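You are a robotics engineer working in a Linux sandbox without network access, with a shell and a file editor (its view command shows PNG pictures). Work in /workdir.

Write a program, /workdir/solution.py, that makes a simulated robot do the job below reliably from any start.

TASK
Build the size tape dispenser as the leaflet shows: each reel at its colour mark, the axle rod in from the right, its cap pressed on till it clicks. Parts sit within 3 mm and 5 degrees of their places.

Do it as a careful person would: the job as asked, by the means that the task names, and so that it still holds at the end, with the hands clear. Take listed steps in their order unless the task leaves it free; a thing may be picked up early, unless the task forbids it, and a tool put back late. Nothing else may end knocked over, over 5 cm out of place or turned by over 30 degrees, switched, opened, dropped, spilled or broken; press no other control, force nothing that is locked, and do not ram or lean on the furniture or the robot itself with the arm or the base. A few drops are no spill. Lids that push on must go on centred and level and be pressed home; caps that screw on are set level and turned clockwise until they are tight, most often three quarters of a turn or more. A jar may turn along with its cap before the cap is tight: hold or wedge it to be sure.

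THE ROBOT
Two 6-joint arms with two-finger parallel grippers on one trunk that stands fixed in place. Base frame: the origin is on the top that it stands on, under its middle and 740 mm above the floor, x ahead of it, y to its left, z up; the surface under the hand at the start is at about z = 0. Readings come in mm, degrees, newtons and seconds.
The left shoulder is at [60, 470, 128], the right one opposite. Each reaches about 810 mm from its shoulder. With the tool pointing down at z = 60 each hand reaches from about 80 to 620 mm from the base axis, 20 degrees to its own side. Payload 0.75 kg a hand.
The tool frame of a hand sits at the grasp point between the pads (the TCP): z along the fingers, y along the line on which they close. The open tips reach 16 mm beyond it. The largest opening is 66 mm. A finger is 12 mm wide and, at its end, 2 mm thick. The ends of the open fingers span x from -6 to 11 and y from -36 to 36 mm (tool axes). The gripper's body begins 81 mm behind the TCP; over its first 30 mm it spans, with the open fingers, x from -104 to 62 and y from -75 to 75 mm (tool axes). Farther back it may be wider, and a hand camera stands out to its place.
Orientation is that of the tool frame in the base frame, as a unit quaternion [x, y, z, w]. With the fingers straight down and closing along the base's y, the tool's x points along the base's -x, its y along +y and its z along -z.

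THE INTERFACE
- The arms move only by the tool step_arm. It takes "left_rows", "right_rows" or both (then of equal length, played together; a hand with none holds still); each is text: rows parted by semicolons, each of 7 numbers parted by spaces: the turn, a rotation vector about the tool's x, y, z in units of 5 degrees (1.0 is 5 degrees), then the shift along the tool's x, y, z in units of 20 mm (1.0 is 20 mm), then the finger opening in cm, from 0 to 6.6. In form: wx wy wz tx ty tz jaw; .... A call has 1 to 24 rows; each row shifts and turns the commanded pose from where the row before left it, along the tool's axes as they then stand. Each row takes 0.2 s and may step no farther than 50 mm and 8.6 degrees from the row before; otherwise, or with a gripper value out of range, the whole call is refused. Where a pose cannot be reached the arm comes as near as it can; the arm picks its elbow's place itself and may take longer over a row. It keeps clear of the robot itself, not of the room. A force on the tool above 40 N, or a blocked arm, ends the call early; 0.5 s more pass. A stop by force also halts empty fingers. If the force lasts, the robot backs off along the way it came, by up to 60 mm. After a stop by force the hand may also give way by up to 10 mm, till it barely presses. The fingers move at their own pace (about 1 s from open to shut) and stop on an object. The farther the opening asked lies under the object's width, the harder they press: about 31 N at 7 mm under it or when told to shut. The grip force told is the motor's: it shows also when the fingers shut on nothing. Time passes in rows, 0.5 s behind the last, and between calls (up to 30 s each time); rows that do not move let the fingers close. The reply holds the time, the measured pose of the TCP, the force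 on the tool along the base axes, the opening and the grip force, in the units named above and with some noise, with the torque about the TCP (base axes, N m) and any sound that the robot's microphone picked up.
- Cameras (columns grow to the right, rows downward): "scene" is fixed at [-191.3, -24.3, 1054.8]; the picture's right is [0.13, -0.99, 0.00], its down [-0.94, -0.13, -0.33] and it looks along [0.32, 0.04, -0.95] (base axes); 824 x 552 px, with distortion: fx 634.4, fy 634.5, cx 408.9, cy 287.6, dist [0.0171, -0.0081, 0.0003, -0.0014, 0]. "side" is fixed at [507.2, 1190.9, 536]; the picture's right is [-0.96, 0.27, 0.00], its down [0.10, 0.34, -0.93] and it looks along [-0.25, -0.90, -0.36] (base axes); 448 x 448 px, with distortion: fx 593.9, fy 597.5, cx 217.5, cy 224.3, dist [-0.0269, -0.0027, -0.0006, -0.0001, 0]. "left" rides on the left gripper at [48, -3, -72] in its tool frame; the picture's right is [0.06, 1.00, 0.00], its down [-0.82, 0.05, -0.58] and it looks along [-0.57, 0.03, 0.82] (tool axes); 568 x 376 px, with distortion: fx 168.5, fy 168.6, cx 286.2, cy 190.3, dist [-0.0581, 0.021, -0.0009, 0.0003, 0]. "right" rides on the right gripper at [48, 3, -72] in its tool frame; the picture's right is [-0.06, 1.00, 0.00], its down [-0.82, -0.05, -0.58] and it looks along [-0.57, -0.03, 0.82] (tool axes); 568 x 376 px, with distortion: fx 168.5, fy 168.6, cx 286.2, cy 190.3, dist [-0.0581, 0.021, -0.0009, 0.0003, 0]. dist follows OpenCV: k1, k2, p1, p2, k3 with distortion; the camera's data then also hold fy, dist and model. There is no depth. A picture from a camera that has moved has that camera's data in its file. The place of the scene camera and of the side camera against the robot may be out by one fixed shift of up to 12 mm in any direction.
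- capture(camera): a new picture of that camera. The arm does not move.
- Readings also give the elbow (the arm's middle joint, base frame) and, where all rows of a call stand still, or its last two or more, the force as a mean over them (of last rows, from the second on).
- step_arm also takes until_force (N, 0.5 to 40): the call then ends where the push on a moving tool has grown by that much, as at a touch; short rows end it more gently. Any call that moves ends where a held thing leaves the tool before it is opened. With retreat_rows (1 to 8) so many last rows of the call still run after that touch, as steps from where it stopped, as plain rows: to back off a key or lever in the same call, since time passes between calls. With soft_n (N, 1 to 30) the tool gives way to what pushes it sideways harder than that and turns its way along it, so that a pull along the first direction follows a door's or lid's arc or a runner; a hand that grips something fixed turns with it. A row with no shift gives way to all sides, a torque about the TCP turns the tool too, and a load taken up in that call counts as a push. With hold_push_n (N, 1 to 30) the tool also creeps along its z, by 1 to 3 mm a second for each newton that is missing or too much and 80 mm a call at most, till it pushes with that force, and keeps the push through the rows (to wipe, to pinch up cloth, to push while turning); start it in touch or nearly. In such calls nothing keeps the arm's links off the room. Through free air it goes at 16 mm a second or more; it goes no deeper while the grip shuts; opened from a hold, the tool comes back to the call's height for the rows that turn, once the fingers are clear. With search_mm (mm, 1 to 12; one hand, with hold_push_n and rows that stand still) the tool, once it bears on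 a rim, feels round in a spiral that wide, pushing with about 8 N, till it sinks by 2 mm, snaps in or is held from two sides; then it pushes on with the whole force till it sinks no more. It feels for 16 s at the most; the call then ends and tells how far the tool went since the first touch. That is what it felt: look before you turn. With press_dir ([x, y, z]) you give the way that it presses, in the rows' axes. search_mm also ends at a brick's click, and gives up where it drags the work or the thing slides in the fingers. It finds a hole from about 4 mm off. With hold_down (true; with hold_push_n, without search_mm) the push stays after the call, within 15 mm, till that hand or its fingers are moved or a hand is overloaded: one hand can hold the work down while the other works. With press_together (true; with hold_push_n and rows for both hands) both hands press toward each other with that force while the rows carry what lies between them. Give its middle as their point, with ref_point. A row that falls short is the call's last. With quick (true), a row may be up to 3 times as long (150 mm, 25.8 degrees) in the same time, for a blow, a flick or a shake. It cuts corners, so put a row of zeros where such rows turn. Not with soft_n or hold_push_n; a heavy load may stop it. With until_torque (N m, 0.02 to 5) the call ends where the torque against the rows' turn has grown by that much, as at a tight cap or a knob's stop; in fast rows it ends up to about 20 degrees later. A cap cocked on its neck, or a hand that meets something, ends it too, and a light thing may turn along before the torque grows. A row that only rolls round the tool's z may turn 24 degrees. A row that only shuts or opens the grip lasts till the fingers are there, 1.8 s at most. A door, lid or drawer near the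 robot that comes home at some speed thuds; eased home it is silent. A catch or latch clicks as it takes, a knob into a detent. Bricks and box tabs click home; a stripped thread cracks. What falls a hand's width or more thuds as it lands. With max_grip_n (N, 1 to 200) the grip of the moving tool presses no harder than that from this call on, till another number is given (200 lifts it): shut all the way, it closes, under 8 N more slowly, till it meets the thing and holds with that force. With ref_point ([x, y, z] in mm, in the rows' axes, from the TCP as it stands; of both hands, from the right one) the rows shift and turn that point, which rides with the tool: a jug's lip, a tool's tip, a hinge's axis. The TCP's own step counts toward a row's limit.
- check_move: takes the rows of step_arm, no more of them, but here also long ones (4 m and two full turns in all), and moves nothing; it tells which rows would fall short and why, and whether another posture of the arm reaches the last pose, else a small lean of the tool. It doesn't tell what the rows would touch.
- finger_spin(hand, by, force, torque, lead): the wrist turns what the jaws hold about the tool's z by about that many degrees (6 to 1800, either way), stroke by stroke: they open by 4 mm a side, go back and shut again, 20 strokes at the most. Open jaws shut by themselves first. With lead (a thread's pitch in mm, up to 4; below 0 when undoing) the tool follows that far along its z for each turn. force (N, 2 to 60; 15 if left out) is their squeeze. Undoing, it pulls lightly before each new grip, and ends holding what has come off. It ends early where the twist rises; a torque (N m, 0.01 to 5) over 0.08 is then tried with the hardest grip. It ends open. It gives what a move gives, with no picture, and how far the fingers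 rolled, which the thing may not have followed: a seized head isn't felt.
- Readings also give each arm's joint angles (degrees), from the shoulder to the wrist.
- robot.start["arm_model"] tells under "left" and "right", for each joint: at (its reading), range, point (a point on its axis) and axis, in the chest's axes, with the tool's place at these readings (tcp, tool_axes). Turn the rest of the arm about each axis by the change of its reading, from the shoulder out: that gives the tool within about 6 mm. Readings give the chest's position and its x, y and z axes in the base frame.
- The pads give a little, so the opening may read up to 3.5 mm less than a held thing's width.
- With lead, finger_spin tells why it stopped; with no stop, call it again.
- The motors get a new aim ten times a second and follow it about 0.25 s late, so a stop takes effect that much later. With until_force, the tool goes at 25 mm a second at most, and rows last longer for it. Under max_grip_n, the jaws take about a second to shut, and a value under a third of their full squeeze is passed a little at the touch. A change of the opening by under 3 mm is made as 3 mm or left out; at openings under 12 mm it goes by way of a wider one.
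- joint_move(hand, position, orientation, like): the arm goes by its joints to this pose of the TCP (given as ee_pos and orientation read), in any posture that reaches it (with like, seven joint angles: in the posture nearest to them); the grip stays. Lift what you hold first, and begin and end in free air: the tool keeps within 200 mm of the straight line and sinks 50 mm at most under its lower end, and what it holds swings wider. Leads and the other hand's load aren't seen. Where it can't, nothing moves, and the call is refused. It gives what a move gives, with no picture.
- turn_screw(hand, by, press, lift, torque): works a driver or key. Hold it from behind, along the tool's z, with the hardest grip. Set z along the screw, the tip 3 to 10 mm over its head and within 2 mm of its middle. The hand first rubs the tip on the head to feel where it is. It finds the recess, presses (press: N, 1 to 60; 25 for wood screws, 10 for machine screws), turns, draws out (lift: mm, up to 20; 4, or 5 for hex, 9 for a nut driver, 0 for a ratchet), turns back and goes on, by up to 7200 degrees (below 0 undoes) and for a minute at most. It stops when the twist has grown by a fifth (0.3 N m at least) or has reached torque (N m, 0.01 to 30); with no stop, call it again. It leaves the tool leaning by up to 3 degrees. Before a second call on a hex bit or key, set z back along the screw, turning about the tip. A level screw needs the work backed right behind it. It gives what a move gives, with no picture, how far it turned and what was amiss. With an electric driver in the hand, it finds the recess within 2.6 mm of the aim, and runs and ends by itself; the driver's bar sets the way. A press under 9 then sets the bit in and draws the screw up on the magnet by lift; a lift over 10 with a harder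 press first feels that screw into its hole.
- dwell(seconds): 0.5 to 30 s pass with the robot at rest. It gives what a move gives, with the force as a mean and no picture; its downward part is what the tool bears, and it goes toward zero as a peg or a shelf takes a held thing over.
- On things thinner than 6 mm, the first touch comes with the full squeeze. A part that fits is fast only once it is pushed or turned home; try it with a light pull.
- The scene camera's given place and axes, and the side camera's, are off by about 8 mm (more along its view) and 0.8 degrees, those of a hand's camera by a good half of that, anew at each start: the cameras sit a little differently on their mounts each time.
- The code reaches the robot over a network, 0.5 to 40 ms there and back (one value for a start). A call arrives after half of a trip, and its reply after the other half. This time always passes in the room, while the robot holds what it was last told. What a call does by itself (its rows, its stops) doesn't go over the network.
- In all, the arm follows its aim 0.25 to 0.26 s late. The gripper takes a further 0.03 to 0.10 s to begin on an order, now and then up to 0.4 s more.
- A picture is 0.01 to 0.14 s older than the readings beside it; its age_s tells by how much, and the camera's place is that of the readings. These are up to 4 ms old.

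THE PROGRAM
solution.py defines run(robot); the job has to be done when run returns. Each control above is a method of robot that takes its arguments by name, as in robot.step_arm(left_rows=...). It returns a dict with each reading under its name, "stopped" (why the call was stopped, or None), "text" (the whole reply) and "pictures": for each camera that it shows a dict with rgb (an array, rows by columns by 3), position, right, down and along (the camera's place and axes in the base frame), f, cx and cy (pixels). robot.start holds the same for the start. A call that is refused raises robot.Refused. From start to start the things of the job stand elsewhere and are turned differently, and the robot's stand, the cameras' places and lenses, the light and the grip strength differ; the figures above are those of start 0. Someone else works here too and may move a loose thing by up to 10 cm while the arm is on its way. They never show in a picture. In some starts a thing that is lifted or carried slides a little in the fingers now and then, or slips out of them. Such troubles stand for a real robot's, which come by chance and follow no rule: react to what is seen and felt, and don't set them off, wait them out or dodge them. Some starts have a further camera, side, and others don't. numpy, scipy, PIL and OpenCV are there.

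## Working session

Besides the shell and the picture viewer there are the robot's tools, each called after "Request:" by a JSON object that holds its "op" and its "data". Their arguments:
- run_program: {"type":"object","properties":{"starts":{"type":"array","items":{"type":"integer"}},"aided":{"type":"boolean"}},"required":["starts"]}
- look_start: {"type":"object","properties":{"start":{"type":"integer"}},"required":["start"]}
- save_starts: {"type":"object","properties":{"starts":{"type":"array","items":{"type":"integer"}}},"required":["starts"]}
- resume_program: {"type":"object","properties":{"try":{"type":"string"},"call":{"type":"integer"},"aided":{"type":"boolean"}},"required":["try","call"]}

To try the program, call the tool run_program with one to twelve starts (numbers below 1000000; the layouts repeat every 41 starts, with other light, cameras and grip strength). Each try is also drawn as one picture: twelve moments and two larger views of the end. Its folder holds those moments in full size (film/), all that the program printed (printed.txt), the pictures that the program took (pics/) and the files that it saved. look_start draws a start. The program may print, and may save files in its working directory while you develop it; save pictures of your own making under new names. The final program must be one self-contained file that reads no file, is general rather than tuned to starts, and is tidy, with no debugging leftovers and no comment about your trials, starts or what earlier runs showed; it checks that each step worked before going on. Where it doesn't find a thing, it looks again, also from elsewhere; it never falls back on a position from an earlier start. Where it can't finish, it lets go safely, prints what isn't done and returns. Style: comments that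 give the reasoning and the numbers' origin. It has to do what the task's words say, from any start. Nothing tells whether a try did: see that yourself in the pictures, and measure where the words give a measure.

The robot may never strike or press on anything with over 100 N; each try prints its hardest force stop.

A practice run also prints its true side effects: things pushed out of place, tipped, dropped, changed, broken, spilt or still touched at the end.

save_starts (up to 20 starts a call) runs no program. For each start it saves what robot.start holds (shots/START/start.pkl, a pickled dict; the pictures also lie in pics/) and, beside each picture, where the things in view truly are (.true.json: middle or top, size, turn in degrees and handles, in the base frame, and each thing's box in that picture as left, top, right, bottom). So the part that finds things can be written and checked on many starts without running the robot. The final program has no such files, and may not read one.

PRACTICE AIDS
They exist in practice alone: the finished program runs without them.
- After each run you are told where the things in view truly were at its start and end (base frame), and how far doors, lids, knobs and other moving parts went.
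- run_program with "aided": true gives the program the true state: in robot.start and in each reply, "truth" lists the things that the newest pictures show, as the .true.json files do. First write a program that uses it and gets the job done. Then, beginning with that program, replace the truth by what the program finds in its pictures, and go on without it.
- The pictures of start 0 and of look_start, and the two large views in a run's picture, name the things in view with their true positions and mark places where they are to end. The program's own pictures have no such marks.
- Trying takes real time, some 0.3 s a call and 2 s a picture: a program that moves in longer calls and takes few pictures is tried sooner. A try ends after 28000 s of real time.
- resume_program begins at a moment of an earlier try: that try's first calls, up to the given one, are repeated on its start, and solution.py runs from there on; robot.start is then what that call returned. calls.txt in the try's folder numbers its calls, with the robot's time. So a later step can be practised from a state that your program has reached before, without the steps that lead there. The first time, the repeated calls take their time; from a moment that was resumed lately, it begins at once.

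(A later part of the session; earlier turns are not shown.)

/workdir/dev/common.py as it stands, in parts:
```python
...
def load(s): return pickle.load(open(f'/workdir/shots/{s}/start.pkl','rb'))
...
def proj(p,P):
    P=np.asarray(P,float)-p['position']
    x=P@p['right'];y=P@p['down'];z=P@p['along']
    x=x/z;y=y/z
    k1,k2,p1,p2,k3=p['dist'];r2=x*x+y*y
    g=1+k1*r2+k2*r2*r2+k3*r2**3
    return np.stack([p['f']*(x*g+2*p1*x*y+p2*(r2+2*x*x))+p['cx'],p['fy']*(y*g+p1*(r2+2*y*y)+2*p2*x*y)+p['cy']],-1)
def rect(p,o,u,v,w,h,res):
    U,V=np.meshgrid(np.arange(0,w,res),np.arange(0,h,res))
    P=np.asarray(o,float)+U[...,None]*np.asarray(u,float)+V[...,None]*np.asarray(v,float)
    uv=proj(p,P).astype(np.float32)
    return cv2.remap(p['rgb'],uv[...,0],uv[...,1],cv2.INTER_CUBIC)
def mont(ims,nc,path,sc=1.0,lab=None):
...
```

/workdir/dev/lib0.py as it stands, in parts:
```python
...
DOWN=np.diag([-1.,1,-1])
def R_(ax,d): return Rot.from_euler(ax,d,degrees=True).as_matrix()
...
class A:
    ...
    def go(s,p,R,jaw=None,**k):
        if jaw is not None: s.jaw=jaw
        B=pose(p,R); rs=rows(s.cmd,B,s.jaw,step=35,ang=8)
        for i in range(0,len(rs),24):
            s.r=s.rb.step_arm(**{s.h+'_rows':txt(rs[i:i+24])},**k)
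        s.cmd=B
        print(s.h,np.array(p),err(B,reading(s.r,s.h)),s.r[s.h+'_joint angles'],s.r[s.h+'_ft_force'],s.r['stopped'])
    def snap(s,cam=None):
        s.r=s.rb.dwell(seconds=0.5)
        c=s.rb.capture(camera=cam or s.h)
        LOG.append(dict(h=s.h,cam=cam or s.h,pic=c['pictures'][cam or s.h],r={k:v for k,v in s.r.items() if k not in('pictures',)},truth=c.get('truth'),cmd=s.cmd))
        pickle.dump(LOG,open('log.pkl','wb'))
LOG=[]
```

View /workdir/v/a.png

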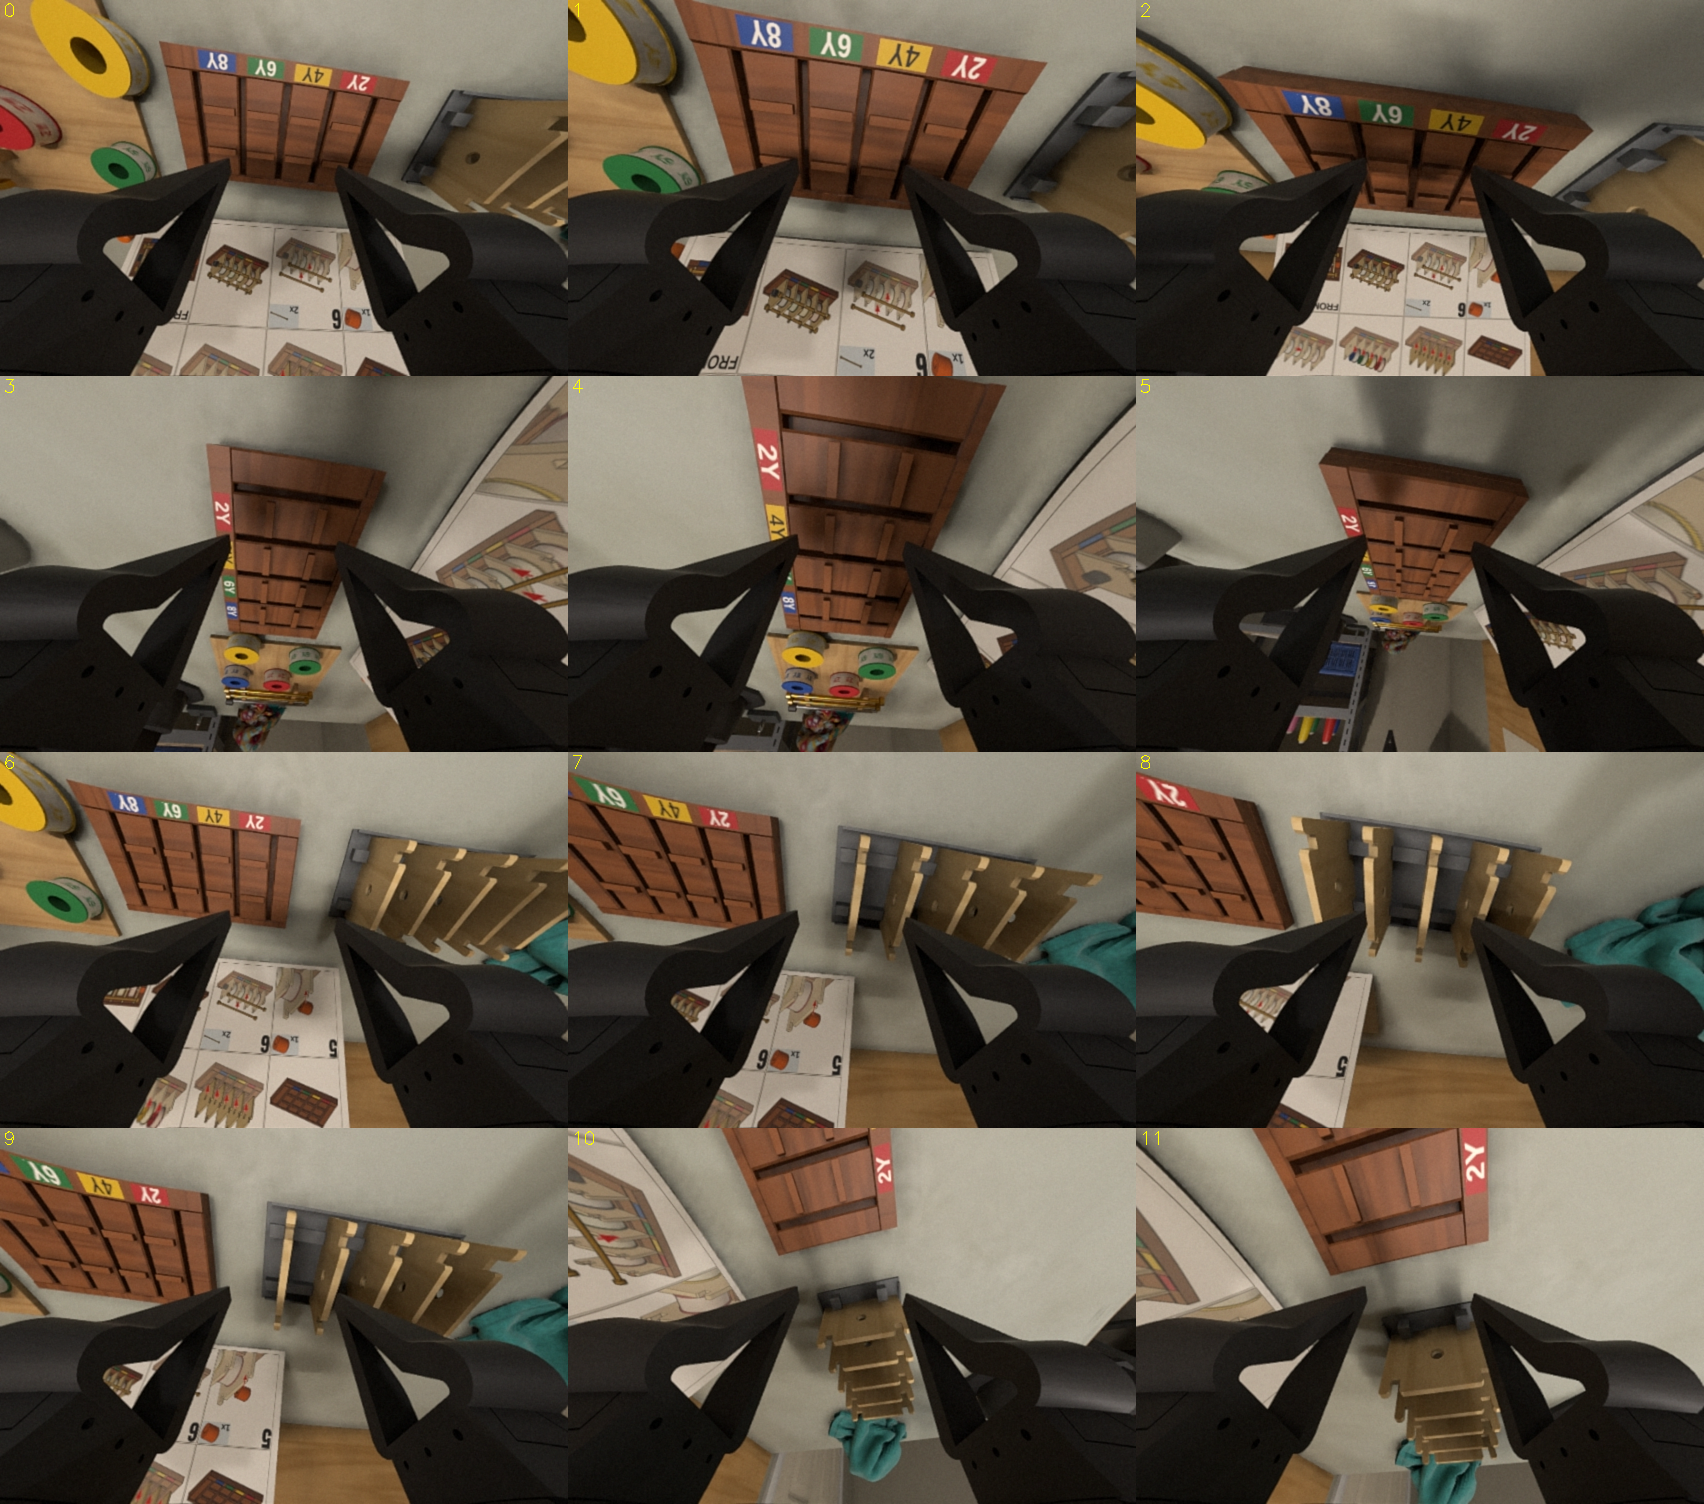

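View /workdir/v/b.png

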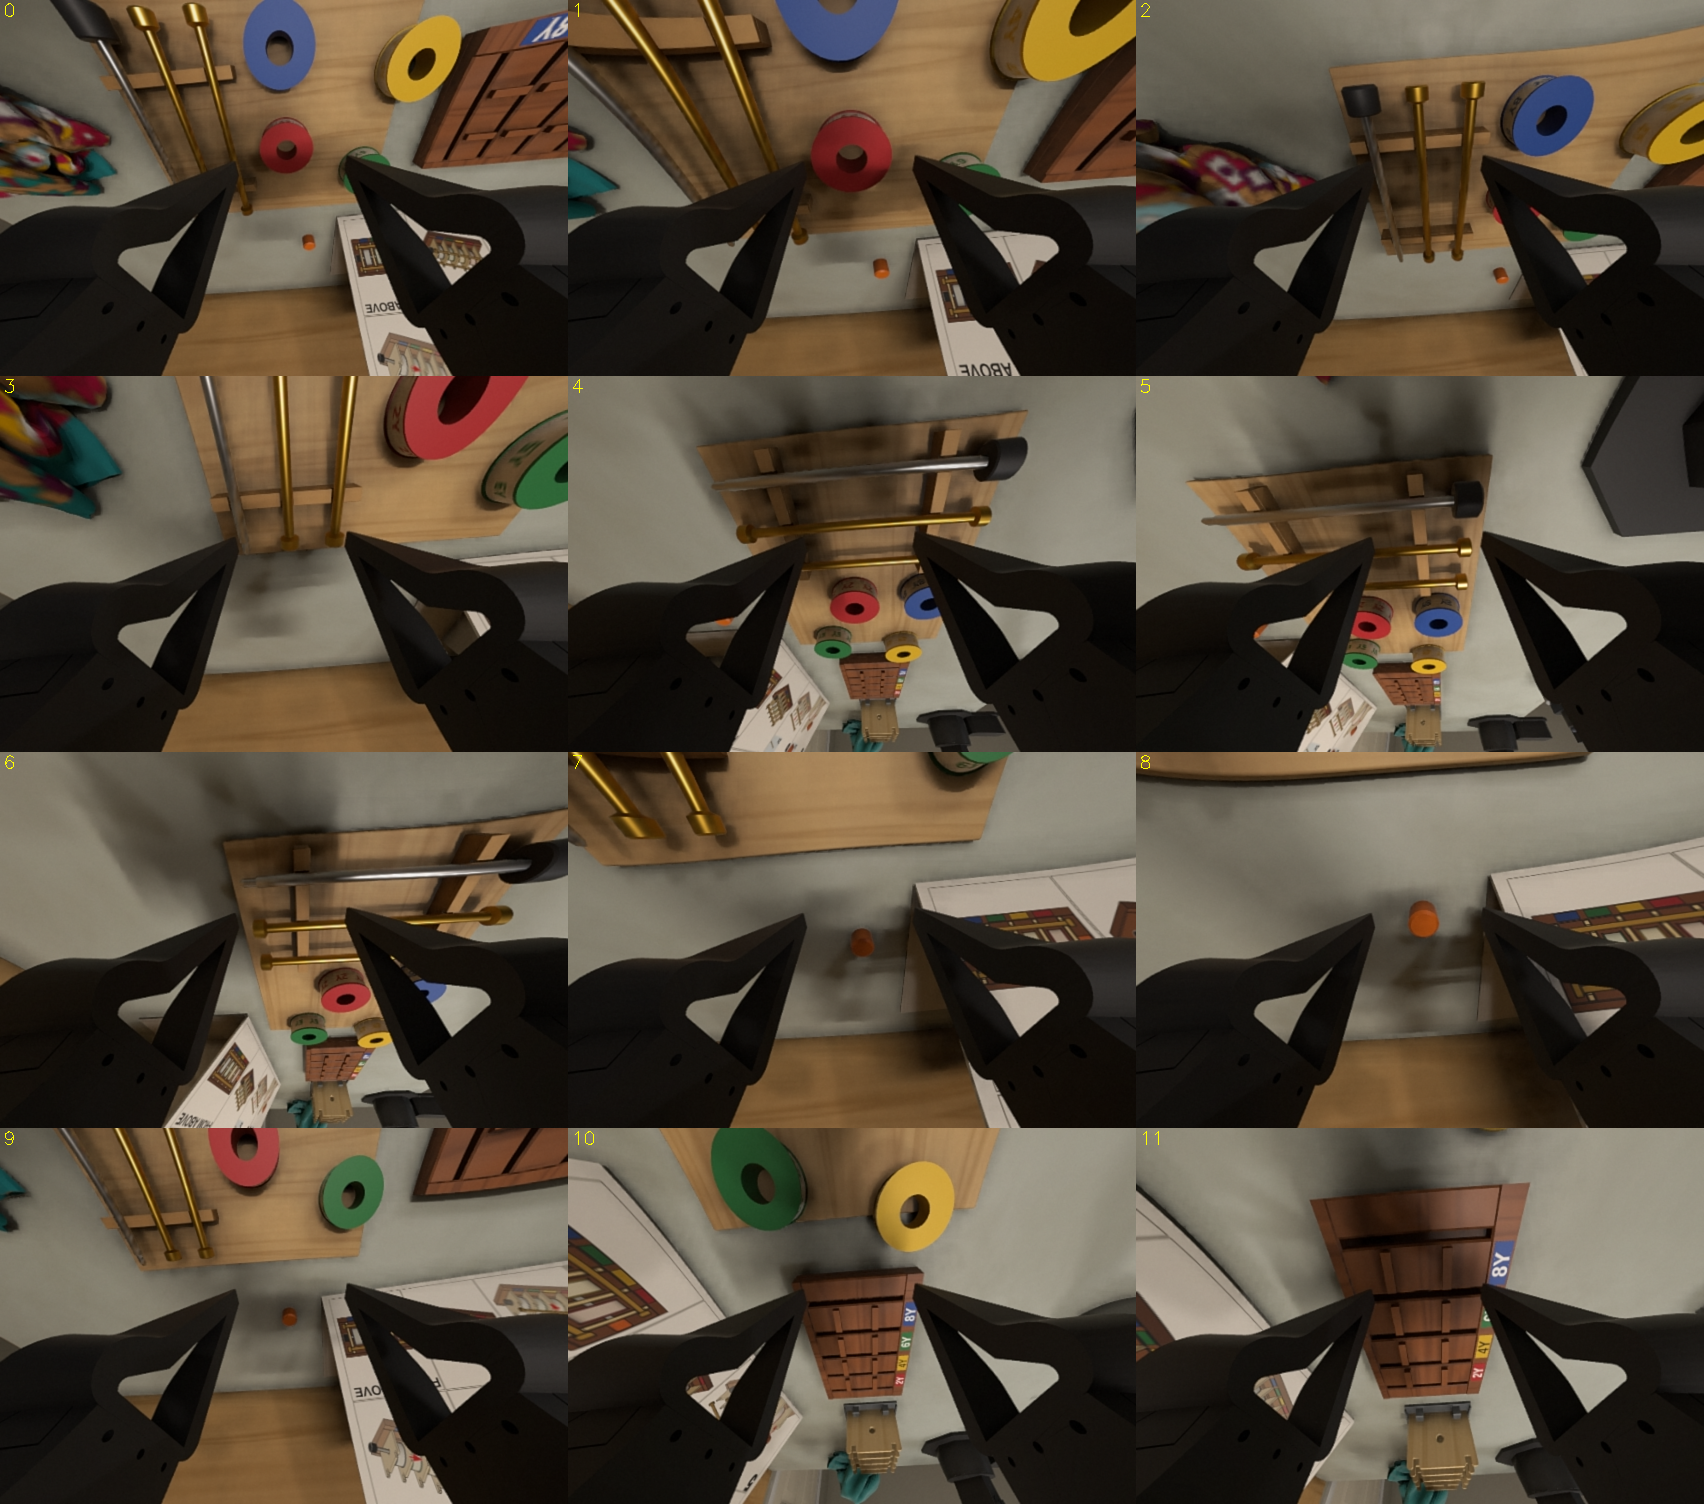

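```bash
cd /workdir/dev; cat >> common.py <<'E'
def crop(im,x0,y0,x1,y1,sc,gain=1.0,grid=20):
    c=cv2.resize(im[y0:y1,x0:x1],None,fx=sc,fy=sc,interpolation=cv2.INTER_CUBIC)
    c=np.ascontiguousarray((255*(c/255.)**(1/gain)).astype(np.uint8))
    if grid:
        for x in range(-(-x0//grid)*grid,x1,grid):
            X=int((x-x0+0.5)*sc); cv2.line(c,(X,0),(X,8),(0,255,255),1); cv2.putText(c,str(x),(X-12,20),0,0.35,(0,255,255),1)
        for y in range(-(-y0//grid)*grid,y1,grid):
            Y=int((y-y0+0.5)*sc); cv2.line(c,(0,Y),(8,Y),(0,255,255),1); cv2.putText(c,str(y),(10,Y+4),0,0.35,(0,255,255),1)
    return c
def save(im,n): Image.fromarray(im).save('/workdir/v/'+n)
E
python3 - <<'E'
from common import *
L=pickle.load(open('../runs/005_start3/log.pkl','rb'))
a=crop(L[1]['pic']['rgb'],100,0,500,220,4,1.3)
b=crop(L[4]['pic']['rgb'],100,0,500,200,4,1.5)
save(np.vstack([a,b]),'a.png')
E
```

```text
(no output)
```

View /workdir/v/a.png

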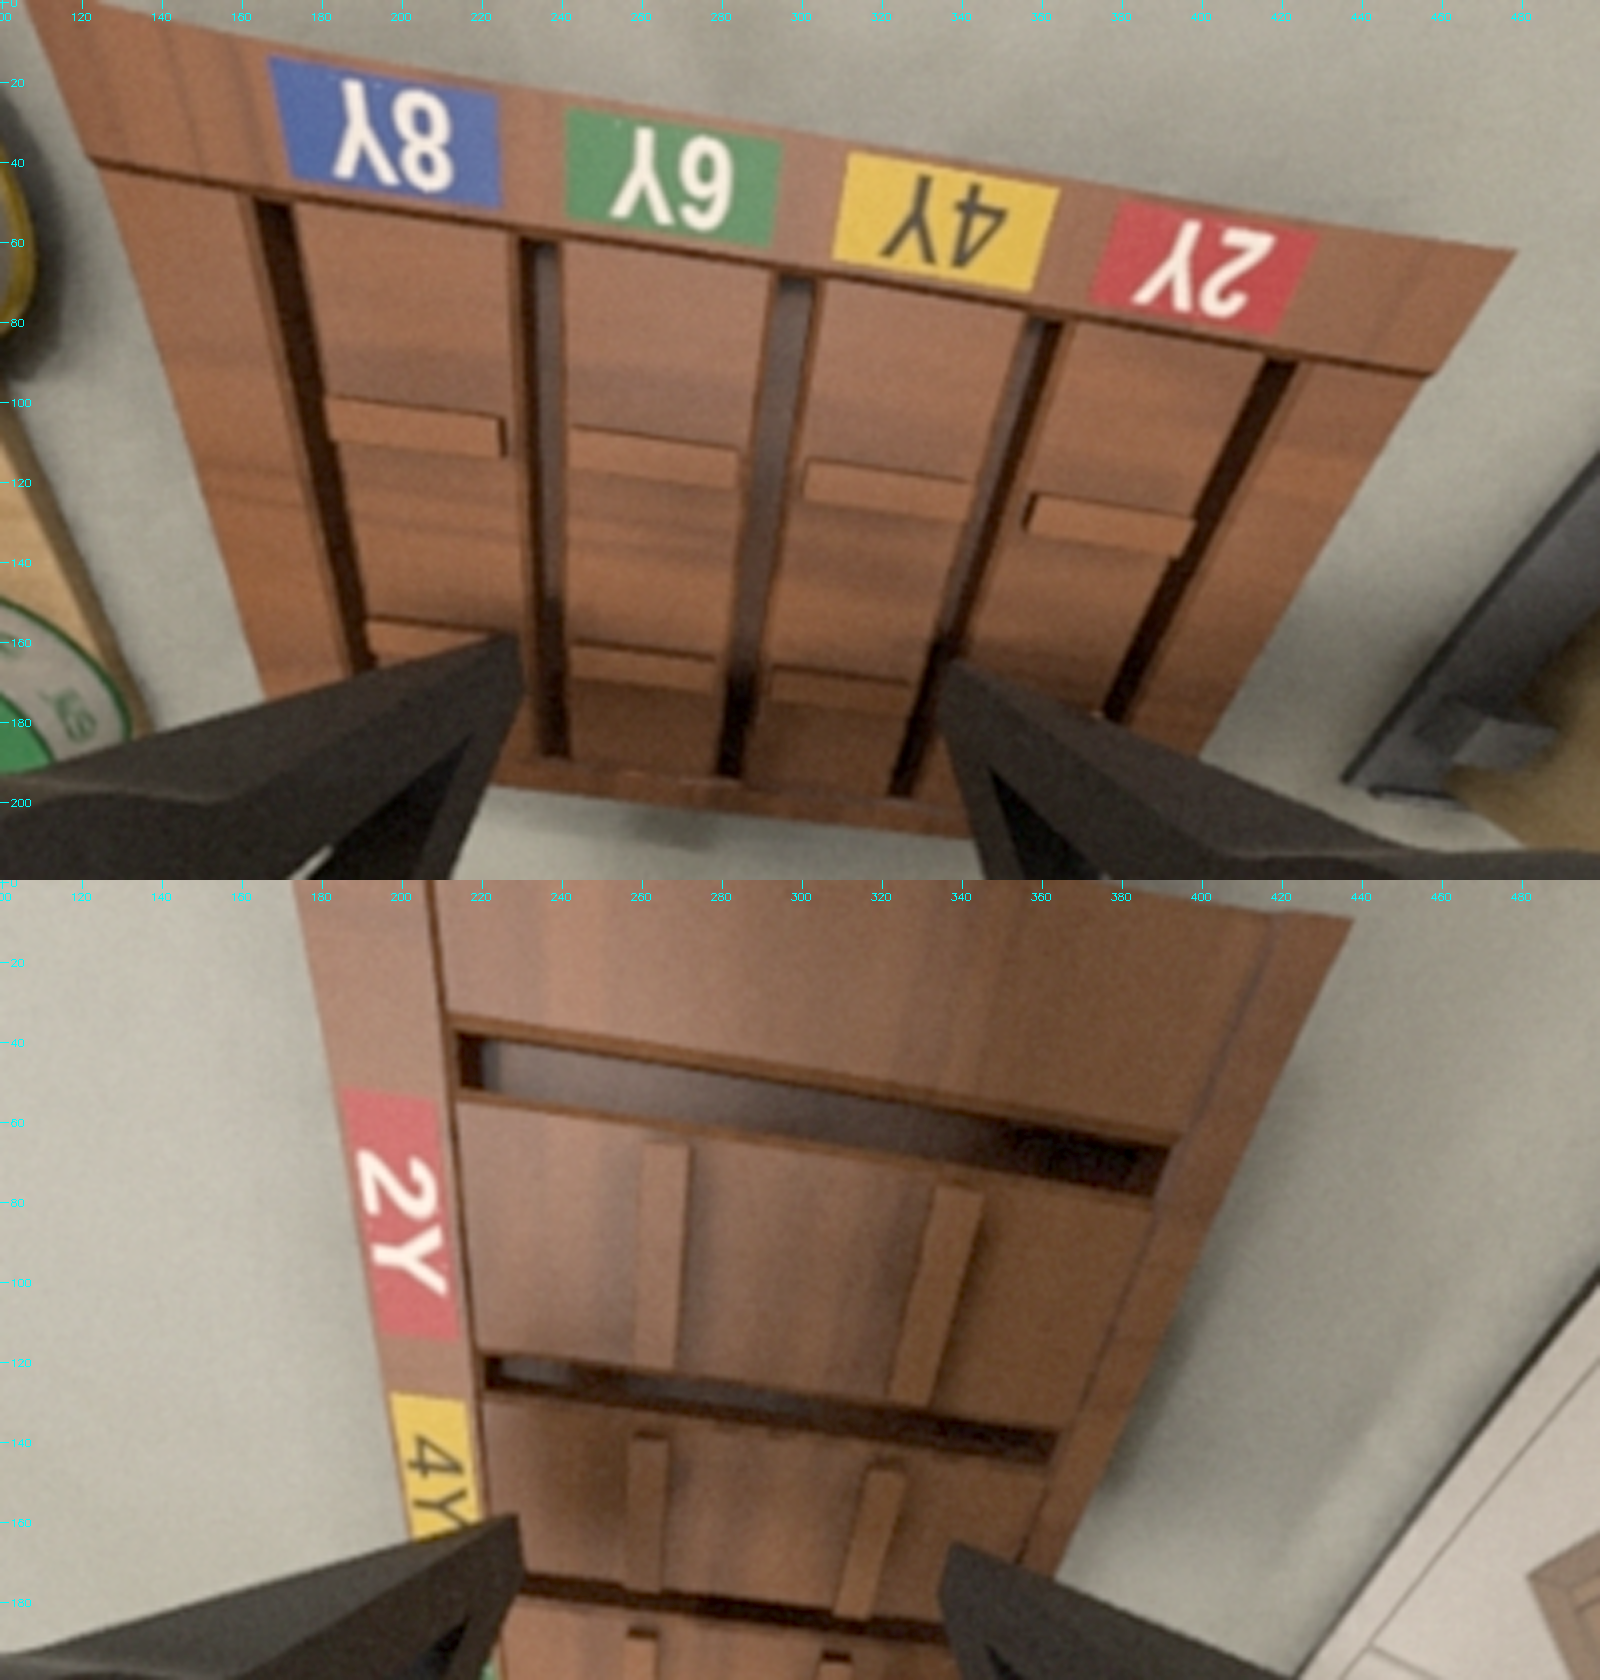

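```bash
cd /workdir/dev; cat >> common.py <<'E'
from scipy.spatial.transform import Rotation as Rot
from scipy.optimize import least_squares
from scipy.ndimage import map_coordinates,gaussian_filter
np.set_printoptions(precision=2,suppress=True,linewidth=200)
def campose(p):
    T=np.eye(4);T[:3,:3]=Rot.from_matrix(np.c_[p['right'],p['down'],p['along']]).as_matrix();T[:3,3]=p['position'];return T
def withpose(p,T):
    q=dict(p);q['right'],q['down'],q['along']=T[:3,:3].T;q['position']=T[:3,3];return q
def delta(x):
    T=np.eye(4);T[:3,:3]=Rot.from_rotvec(np.radians(x[3:6])).as_matrix();T[:3,3]=x[:3];return T
def pnp(p,P,uv,T0=None):
    T0=campose(p) if T0 is None else T0
    r=least_squares(lambda x:(proj(withpose(p,T0@delta(x)),P)-uv).ravel(),np.zeros(6))
    return withpose(p,T0@delta(r.x)),r
def ticks(im,x0,y0,res,sx=1,sy=1,step=10):
    im=np.ascontiguousarray(im)
    for v in range(-600,600,step):
        X=int(round((v-x0)*sx/res));Y=int(round((v-y0)*sy/res))
        if 0<=X<im.shape[1]: cv2.line(im,(X,0),(X,8),(0,255,255),1); cv2.putText(im,str(v),(X-10,20),0,0.35,(0,255,255),1)
        if 0<=Y<im.shape[0]: cv2.line(im,(0,Y),(8,Y),(0,255,255),1); cv2.putText(im,str(v),(10,Y+4),0,0.35,(0,255,255),1)
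    return im
E
python3 - <<'E'
from common import *
L=pickle.load(open('../runs/005_start3/log.pkl','rb'))
a=crop(L[6]['pic']['rgb'],50,10,330,190,4,1.3)
b=crop(L[2]['pic']['rgb'],70,50,470,230,4,1.5)
c=crop(L[5]['pic']['rgb'],170,60,410,240,4,1.5)
mont([a,b,c],1,'a.png')
E
```

```text
(no output)
```

View /workdir/v/a.png

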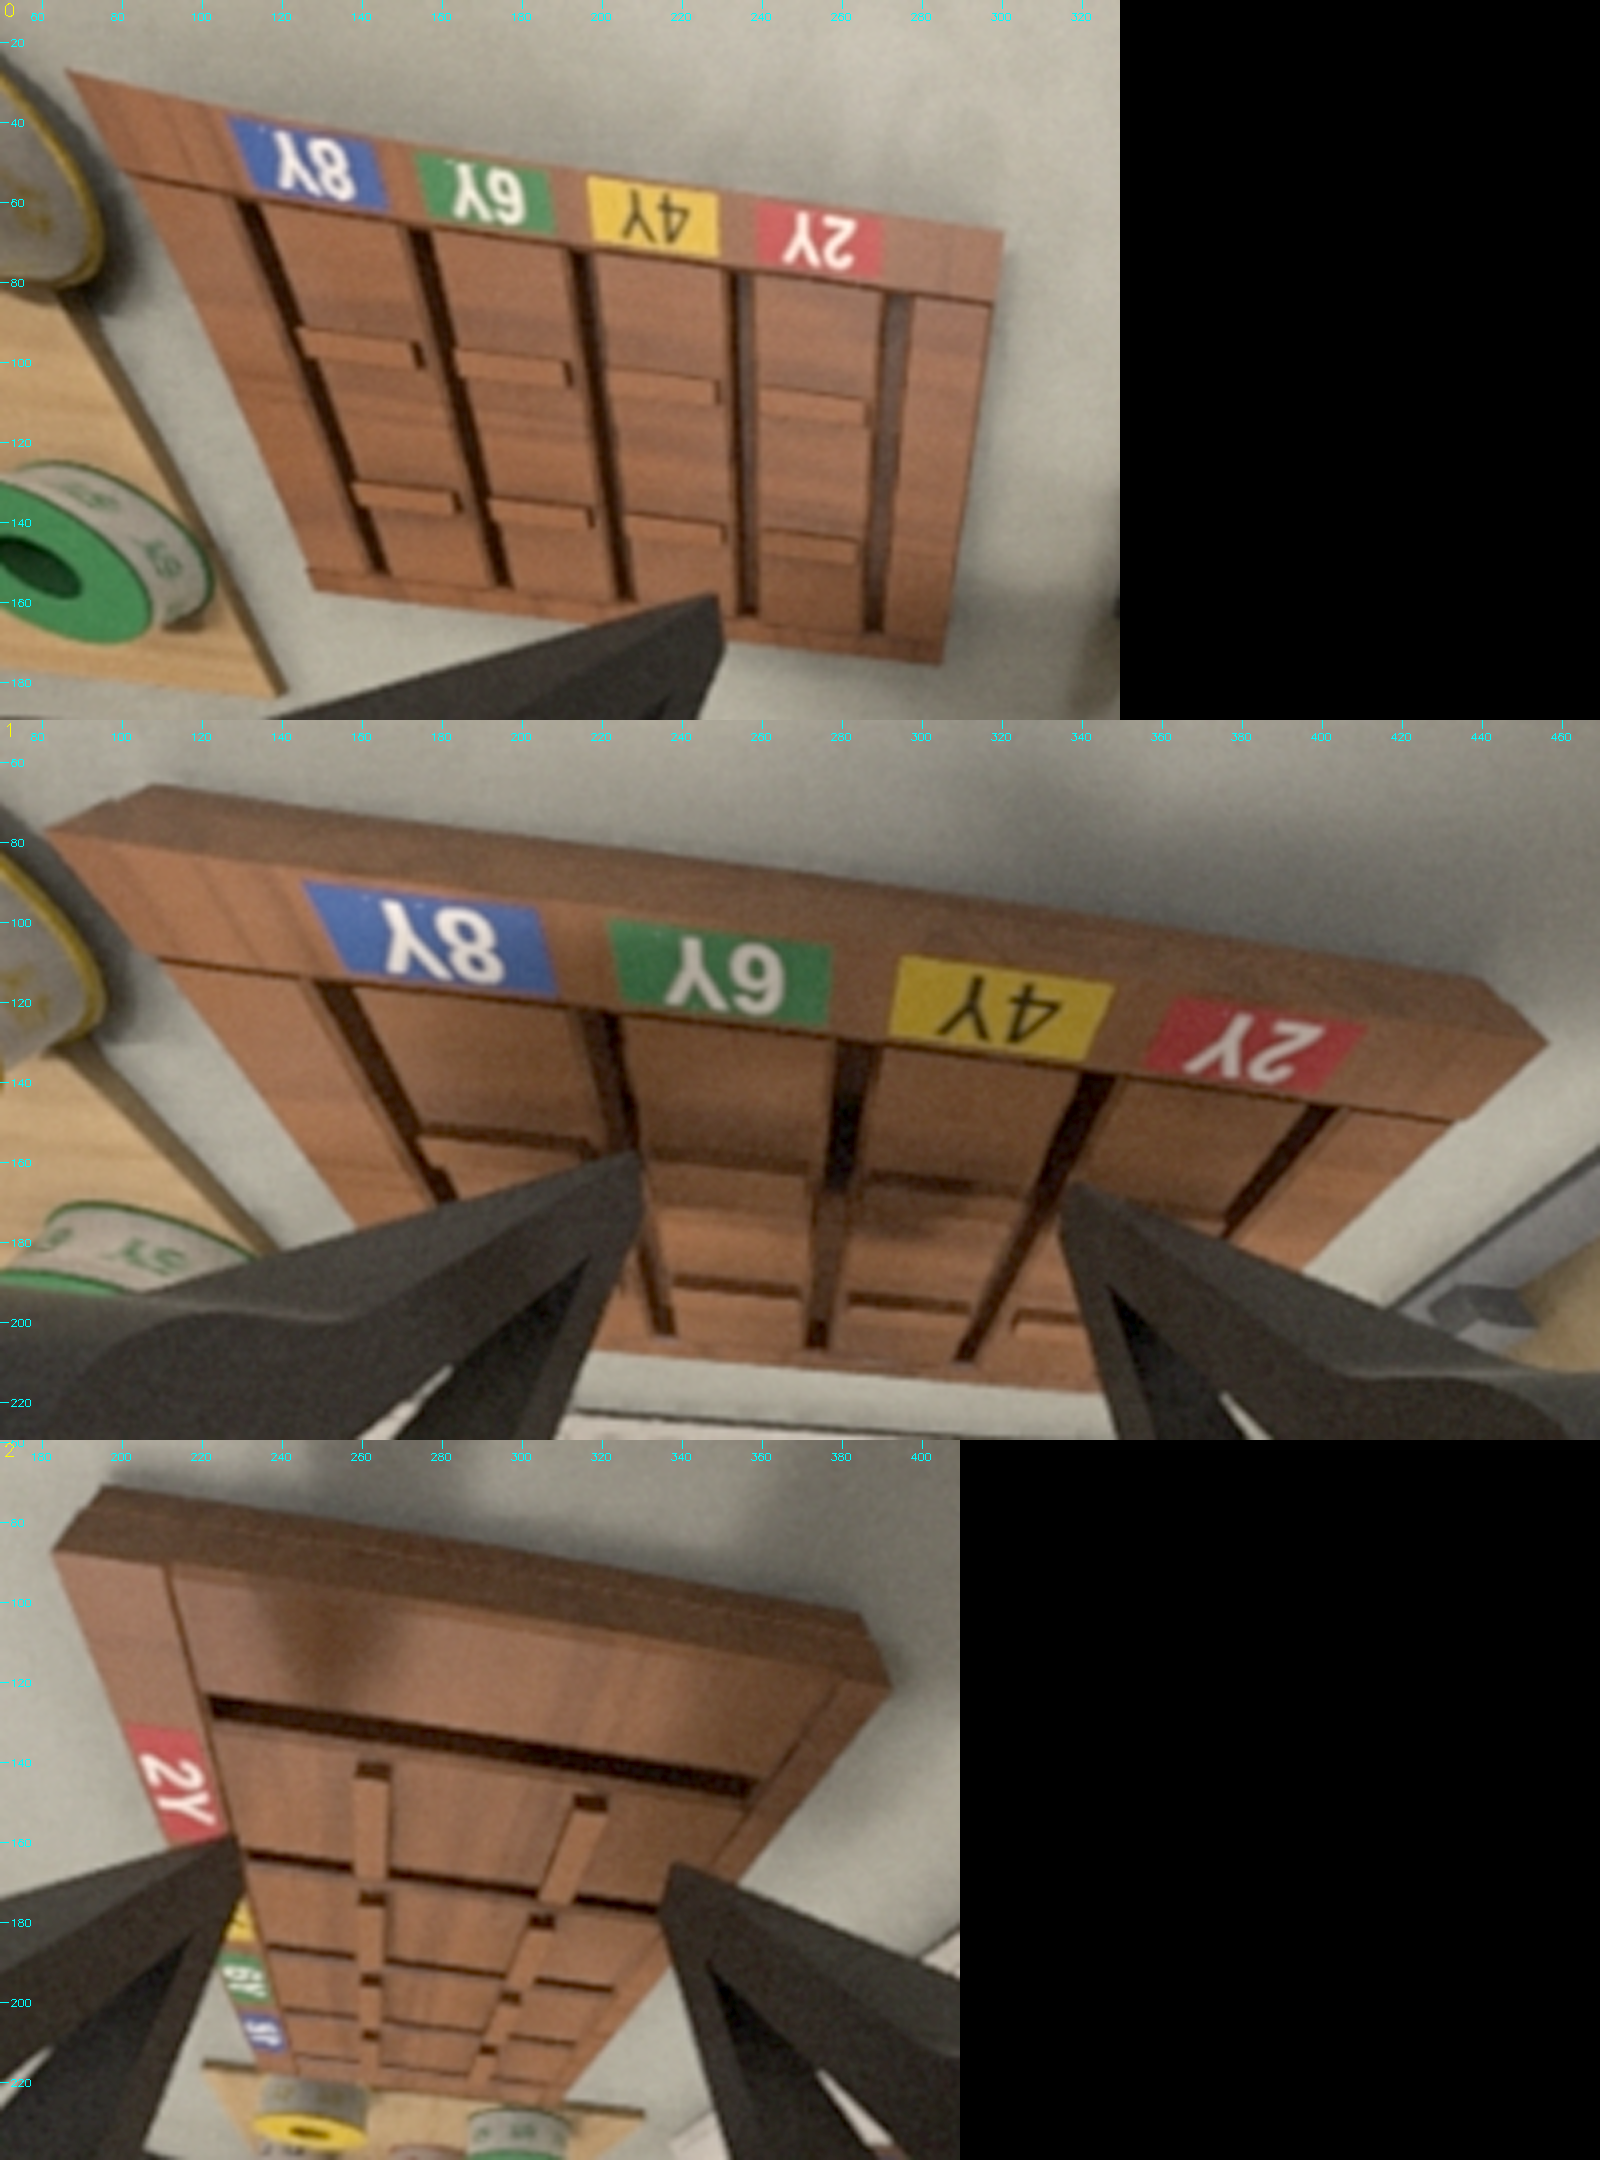

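```bash
cd /workdir/dev; python3 - <<'E'
from common import *
L=pickle.load(open('../runs/005_start3/log.pkl','rb'))
def px(X,Y,x0,y0): return [X/4+x0-.5,Y/4+y0-.5]
H=21
C=np.array([337,0,0])
p=L[6]['pic']
P=np.array([[-64,-110,H],[-64,110,H],[64,110,H],[64,-110,H]])+C
uv=np.array([px(65,69,50,10),px(1004,232,50,10),px(942,666,50,10),px(313,589,50,10)])
q,r=pnp(p,P,uv);print(r.x,r.fun)
im=rect(q,C+[75,120,H],[0,-1,0],[-1,0,0],240,150,0.15)
a=ticks(im,120,75,0.15,-1,-1)
p=L[2]['pic']
for H in [18,20,22,24]:
    P=np.array([[-64,-110,H],[-64,110,H],[-64,110,0],[-64,-110,0]])+C
    uv=np.array([px(42,833-720,70,50),px(1550,1043-720,70,50),px(1480,977-720,70,50),px(155,784-720,70,50)])
    q,r=pnp(p,P,uv);print(H,r.x,r.fun)
    P=np.array([[-64,110,H],[64,110,H],[64,110,0],[-64,110,0],[-64,-110,H],[64,-110,H]])+C
    uv=np.array([px(51,1549-1440,170,60),px(892,1690-1440,170,60),px(861,1612-1440,170,60),px(104,1486-1440,170,60),px(277,2076-1440,170,60),px(562,2101-1440,170,60)])
    q,r=pnp(L[5]['pic'],P,uv);print(H,r.x,r.fun)
save(a,'a.png')
E
```

```text
[-0.45  1.57 -8.79  1.25  1.68 -3.73] [ 0.12 -0.38 -0.12  0.   -0.26  0.01  0.31  0.6 ]
18 [ 2.99  0.33 -3.76  2.74  1.69 -3.76] [ 1.38 -1.09 -0.91 -1.    1.28  1.17 -1.82  1.16]
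18 [ 3.53 -3.44 -8.35 -1.11  0.99 -4.72] [ 0.86  0.38 -0.54 -1.49  1.17  0.65 -0.94  0.71 -1.68 -1.87  0.37  1.37]
20 [-0.21  0.51 -4.98  2.27  2.39 -3.36] [ 0.37 -0.29 -0.23 -0.26  0.34  0.32 -0.5   0.31]
20 [ 3.52 -2.57 -9.18 -1.22  0.97 -4.73] [ 0.42  1.2  -0.38 -0.62  0.72 -0.41 -0.18 -0.21 -1.71 -1.7   0.35  1.55]
22 [-2.34  0.83 -6.08  1.9   2.85 -3.1 ] [-0.61  0.49  0.4   0.46 -0.6  -0.56  0.85 -0.52]
22 [  3.51  -1.62 -10.02  -1.31   0.96  -4.73] [ 0.02  2.01 -0.26  0.22  0.25 -1.48  0.61 -1.13 -1.75 -1.5   0.33  1.75]
24 [-3.87  1.3  -7.12  1.59  3.19 -2.92] [-1.54  1.25  0.99  1.17 -1.56 -1.46  2.22 -1.35]
24 [  3.49  -0.59 -10.87  -1.37   0.95  -4.74] [-0.35  2.79 -0.17  1.03 -0.25 -2.56  1.43 -2.04 -1.79 -1.27  0.31  1.98]
```

View /workdir/v/a.png

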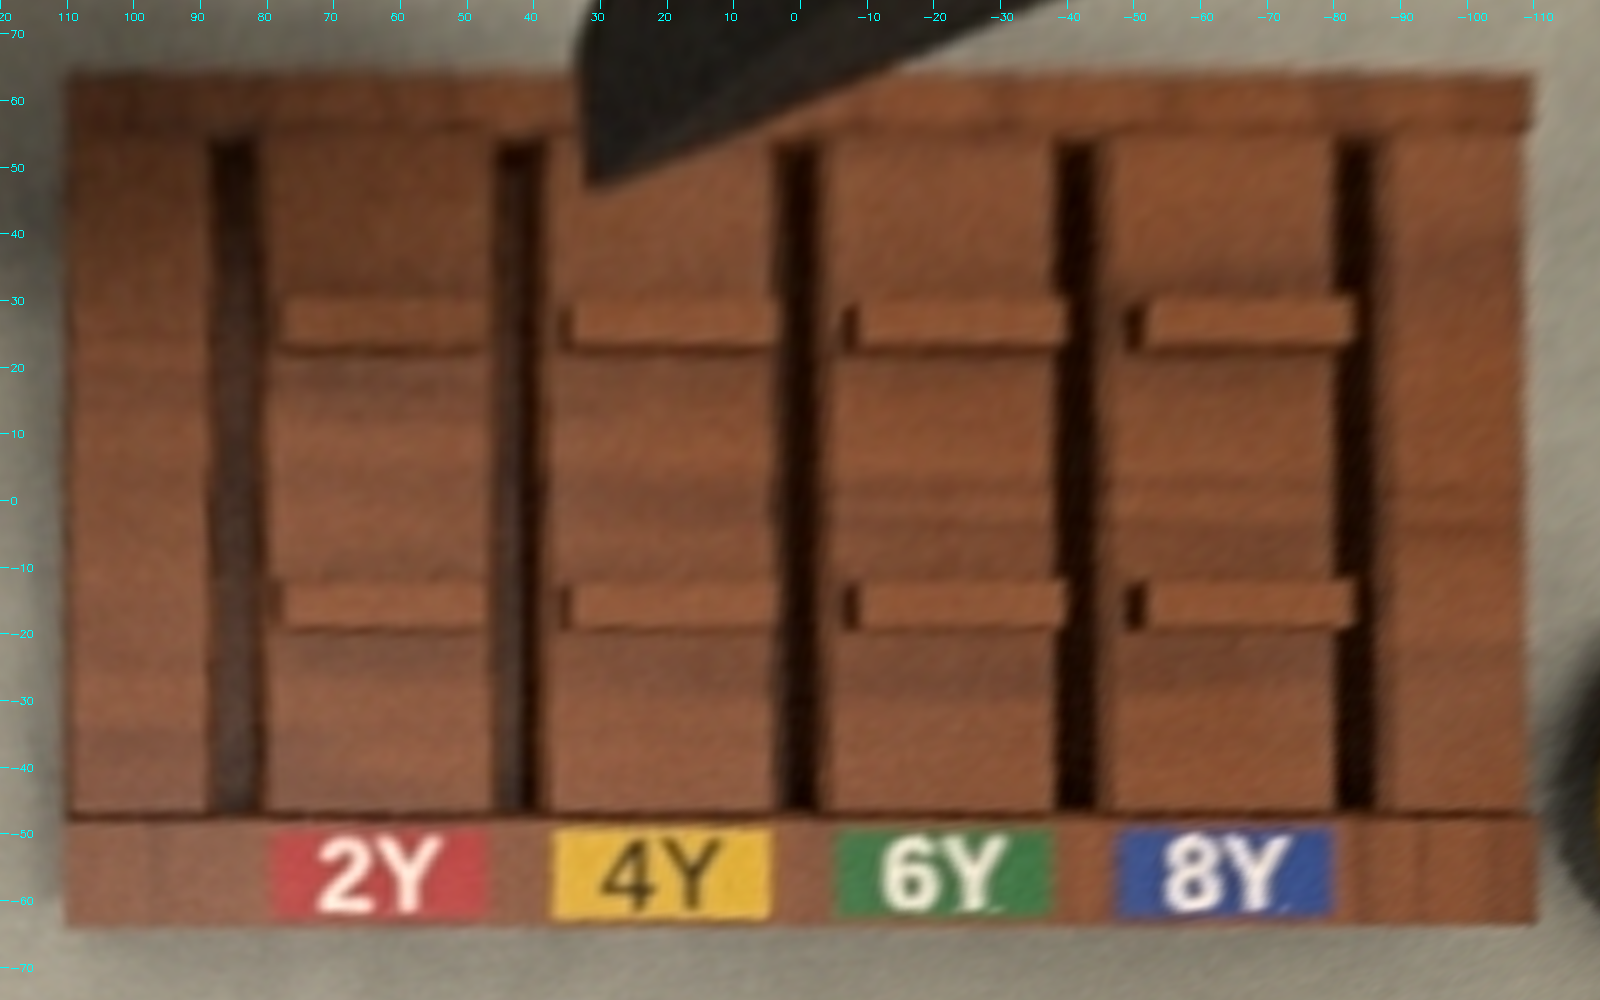

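```bash
cd /workdir; python3 - <<'E'
s=open('dev/lib0.py').read()
s=s.replace("        print(s.h,np.array(p)","        CALLS.append((s.h,s.cmd,{k:v for k,v in s.r.items() if k not in('pictures','truth','text')}))\n        if 0: print(s.h,np.array(p)")
s=s.replace("pickle.dump(LOG,open('log.pkl','wb'))","pickle.dump(LOG,open('log.pkl','wb'));pickle.dump(CALLS,open('calls.pkl','wb'))")
s=s.replace("LOG=[]","LOG=[];CALLS=[]")
open('dev/lib0.py','w').write(s)
E
cat dev/lib0.py > solution.py; cat >> solution.py <<'E'
def run(robot):
    L=A(robot,'left');R=A(robot,'right')
    b=[t for t in robot.start['truth'] if 'base' in t['name']][0]['centre']
    for a,sg in((L,1),(R,-1)):
        p=[170,sg*190,130];Q=R_('z',-sg*110)@R_('y',30)@DOWN
        a.go([200,sg*200,200],DOWN)
        a.go(p,Q)
        for j in (66,56,40,24,12,0):
            a.go(p,Q,jaw=j);a.go(p,Q);a.snap()
        a.go([250,sg*250,200],DOWN,jaw=66)
    # left looks at right hand
    L.go([250,80,200],R_('z',-90)@R_('y',-55)@DOWN)
    for Q in (DOWN,R_('z',90)@DOWN,R_('z',180)@DOWN):
        R.go([250,-70,130],R_('z',60)@DOWN if Q[0,0]>0.5 else Q)
        R.go([250,-70,130],Q); L.snap()
    R.go([250,-150,200],R_('z',90)@DOWN);R.go([300,-300,250],DOWN)
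    rng=np.random.default_rng(0)
    for a,sg in((L,1),(R,-1)):
        for i in range(14):
            yaw=[0,0,0,-45,-90,-90,-90,-130,-130,-45,0,45,45,0][i]*sg; lean=[0,-25,15,0,0,-30,20,0,-20,-20,-10,0,20,0][i]
            Q=R_('z',yaw)@R_('y',lean)@DOWN
            if i%3==1: Q=R_('x',-sg*25)@Q
            along=Q@np.array([-0.75,0,0.66])
            d=rng.uniform(130,190)
            p=np.array([b[0],b[1]+sg*20,20])+(Q@np.array([-48,0,72]))-Q@np.array([-0.25,0,0.97])*d
            p[2]=max(p[2],75)
            a.go(p,Q);a.snap()
            for k in range(2):
                a.go(p+rng.normal(0,2,3),R_('z',rng.normal())@R_('x',rng.normal())@R_('y',rng.normal())@Q)
            if i%4==0: a.snap()
        a.go([300,sg*300,200],DOWN)
    R.snap('scene')
E
```

```text
(no output)
```

Request:
{"op": "run_program", "data": {"starts": [8,38], "aided": true}}

```text
start 8: the program ran to its end; ended at 208 s after 229 calls; force stops 0; side effects: none; picture: runs/006_start8/film.png
truly, at the start (base frame, mm): tape dispenser base middle [287.0, 50.0, 14.0], turned -90.0 degrees; plywood divider middle [277.0, 414.0, 43.0], turned -90.0 degrees; plywood divider middle [277.0, 372.0, 43.0], turned -90.0 degrees; plywood divider middle [277.0, 330.0, 43.0], turned -90.0 degrees; plywood divider middle [277.0, 288.0, 43.0], turned -90.0 degrees; plywood divider middle [277.0, 246.0, 43.0], turned -90.0 degrees; size tape reel middle [309.0, -230.0, 20.0], turned -90.0 degrees; size tape reel middle [217.0, -123.0, 20.0], turned 15.0 degrees; size tape reel middle [339.0, -113.0, 20.0], turned -89.0 degrees; size tape reel middle [225.0, -230.0, 20.0], turned 30.0 degrees; axle rod middle [297.0, -365.0, 26.0], turned -90.0 degrees; guide roller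 middle [297.0, -289.0, 26.0], turned -90.0 degrees; guide roller middle [297.0, -327.0, 26.0], turned -90.0 degrees; end cap middle [463.0, -168.0, 10.0], turned 150.0 degrees; tape dispenser leaflet middle [542.0, 80.0, 133.0], turned -86.0 degrees; reel board middle [297.0, -250.0, 13.0], turned -90.0 degrees
truly, at the end (base frame, mm): tape dispenser base middle [287.0, 50.0, 14.0], turned -90.0 degrees; plywood divider middle [277.0, 414.0, 43.0], turned -90.0 degrees; plywood divider middle [277.0, 372.0, 43.0], turned -90.0 degrees; plywood divider middle [277.0, 330.0, 43.0], turned -90.0 degrees; plywood divider middle [277.0, 288.0, 43.0], turned -90.0 degrees; plywood divider middle [277.0, 246.0, 43.0], turned -90.0 degrees; size tape reel middle [309.0, -230.0, 20.0], turned -90.0 degrees; size tape reel middle [217.0, -123.0, 20.0], turned 15.0 degrees; size tape reel middle [339.0, -113.0, 20.0], turned -89.0 degrees; size tape reel middle [225.0, -230.0, 20.0], turned 30.0 degrees; axle rod middle [297.0, -365.0, 26.0], turned -90.0 degrees; guide roller middle [297.0, -289.0, 26.0], turned -90.0 degrees; guide roller middle [297.0, -327.0, 26.0], turned -90.0 degrees; end cap middle [463.0, -168.0, 10.0], turned 150.0 degrees; reel board middle [297.0, -250.0, 13.0], turned -90.0 degrees; divider holder middle [277.0, 330.0, 10.0], turned -90.0 degrees

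start 38: the program ran to its end; ended at 211 s after 229 calls; force stops 0; side effects: none; picture: runs/006_start38/film.png
truly, at the start (base frame, mm): tape dispenser base middle [287.0, 0.0, 14.0], turned -90.0 degrees; plywood divider middle [280.0, 366.0, 43.0], turned -93.0 degrees; plywood divider middle [278.0, 324.0, 43.0], turned -93.0 degrees; plywood divider middle [276.0, 282.0, 43.0], turned -93.0 degrees; plywood divider middle [274.0, 240.0, 43.0], turned -93.0 degrees; plywood divider middle [271.0, 198.0, 43.0], turned -93.0 degrees; size tape reel middle [309.0, -280.0, 20.0], turned -90.0 degrees; size tape reel middle [96.0, -138.0, 12.0], turned -130.0 degrees; size tape reel middle [320.0, -173.0, 20.0], turned -33.0 degrees; size tape reel middle [225.0, -280.0, 20.0], turned 30.0 degrees; axle rod middle [297.0, -415.0, 26.0], turned -90.0 degrees; guide roller middle [297.0, -339.0, 26.0], turned -90.0 degrees; guide roller middle [297.0, -377.0, 26.0], turned -90.0 degrees; end cap middle [370.0, -287.0, 18.0], turned -106.0 degrees; reel board middle [297.0, -300.0, 13.0], turned -90.0 degrees; tape dispenser leaflet middle [544.0, -7.0, 133.0], turned -89.0 degrees
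truly, at the end (base frame, mm): tape dispenser base middle [287.0, 0.0, 14.0], turned -90.0 degrees; plywood divider middle [280.0, 366.0, 43.0], turned -93.0 degrees; plywood divider middle [278.0, 324.0, 43.0], turned -93.0 degrees; plywood divider middle [276.0, 282.0, 43.0], turned -93.0 degrees; plywood divider middle [274.0, 240.0, 43.0], turned -93.0 degrees; plywood divider middle [271.0, 198.0, 43.0], turned -93.0 degrees; size tape reel middle [309.0, -280.0, 20.0], turned -90.0 degrees; size tape reel middle [96.0, -138.0, 12.0], turned -130.0 degrees; size tape reel middle [320.0, -173.0, 20.0], turned -33.0 degrees; size tape reel middle [225.0, -280.0, 20.0], turned 30.0 degrees; axle rod middle [297.0, -415.0, 26.0], turned -90.0 degrees; guide roller middle [297.0, -339.0, 26.0], turned -90.0 degrees; guide roller middle [297.0, -377.0, 26.0], turned -90.0 degrees; end cap middle [370.0, -287.0, 18.0], turned -106.0 degrees; divider holder middle [276.0, 282.0, 10.0], turned -93.0 degrees; reel board middle [297.0, -300.0, 13.0], turned -90.0 degrees
```

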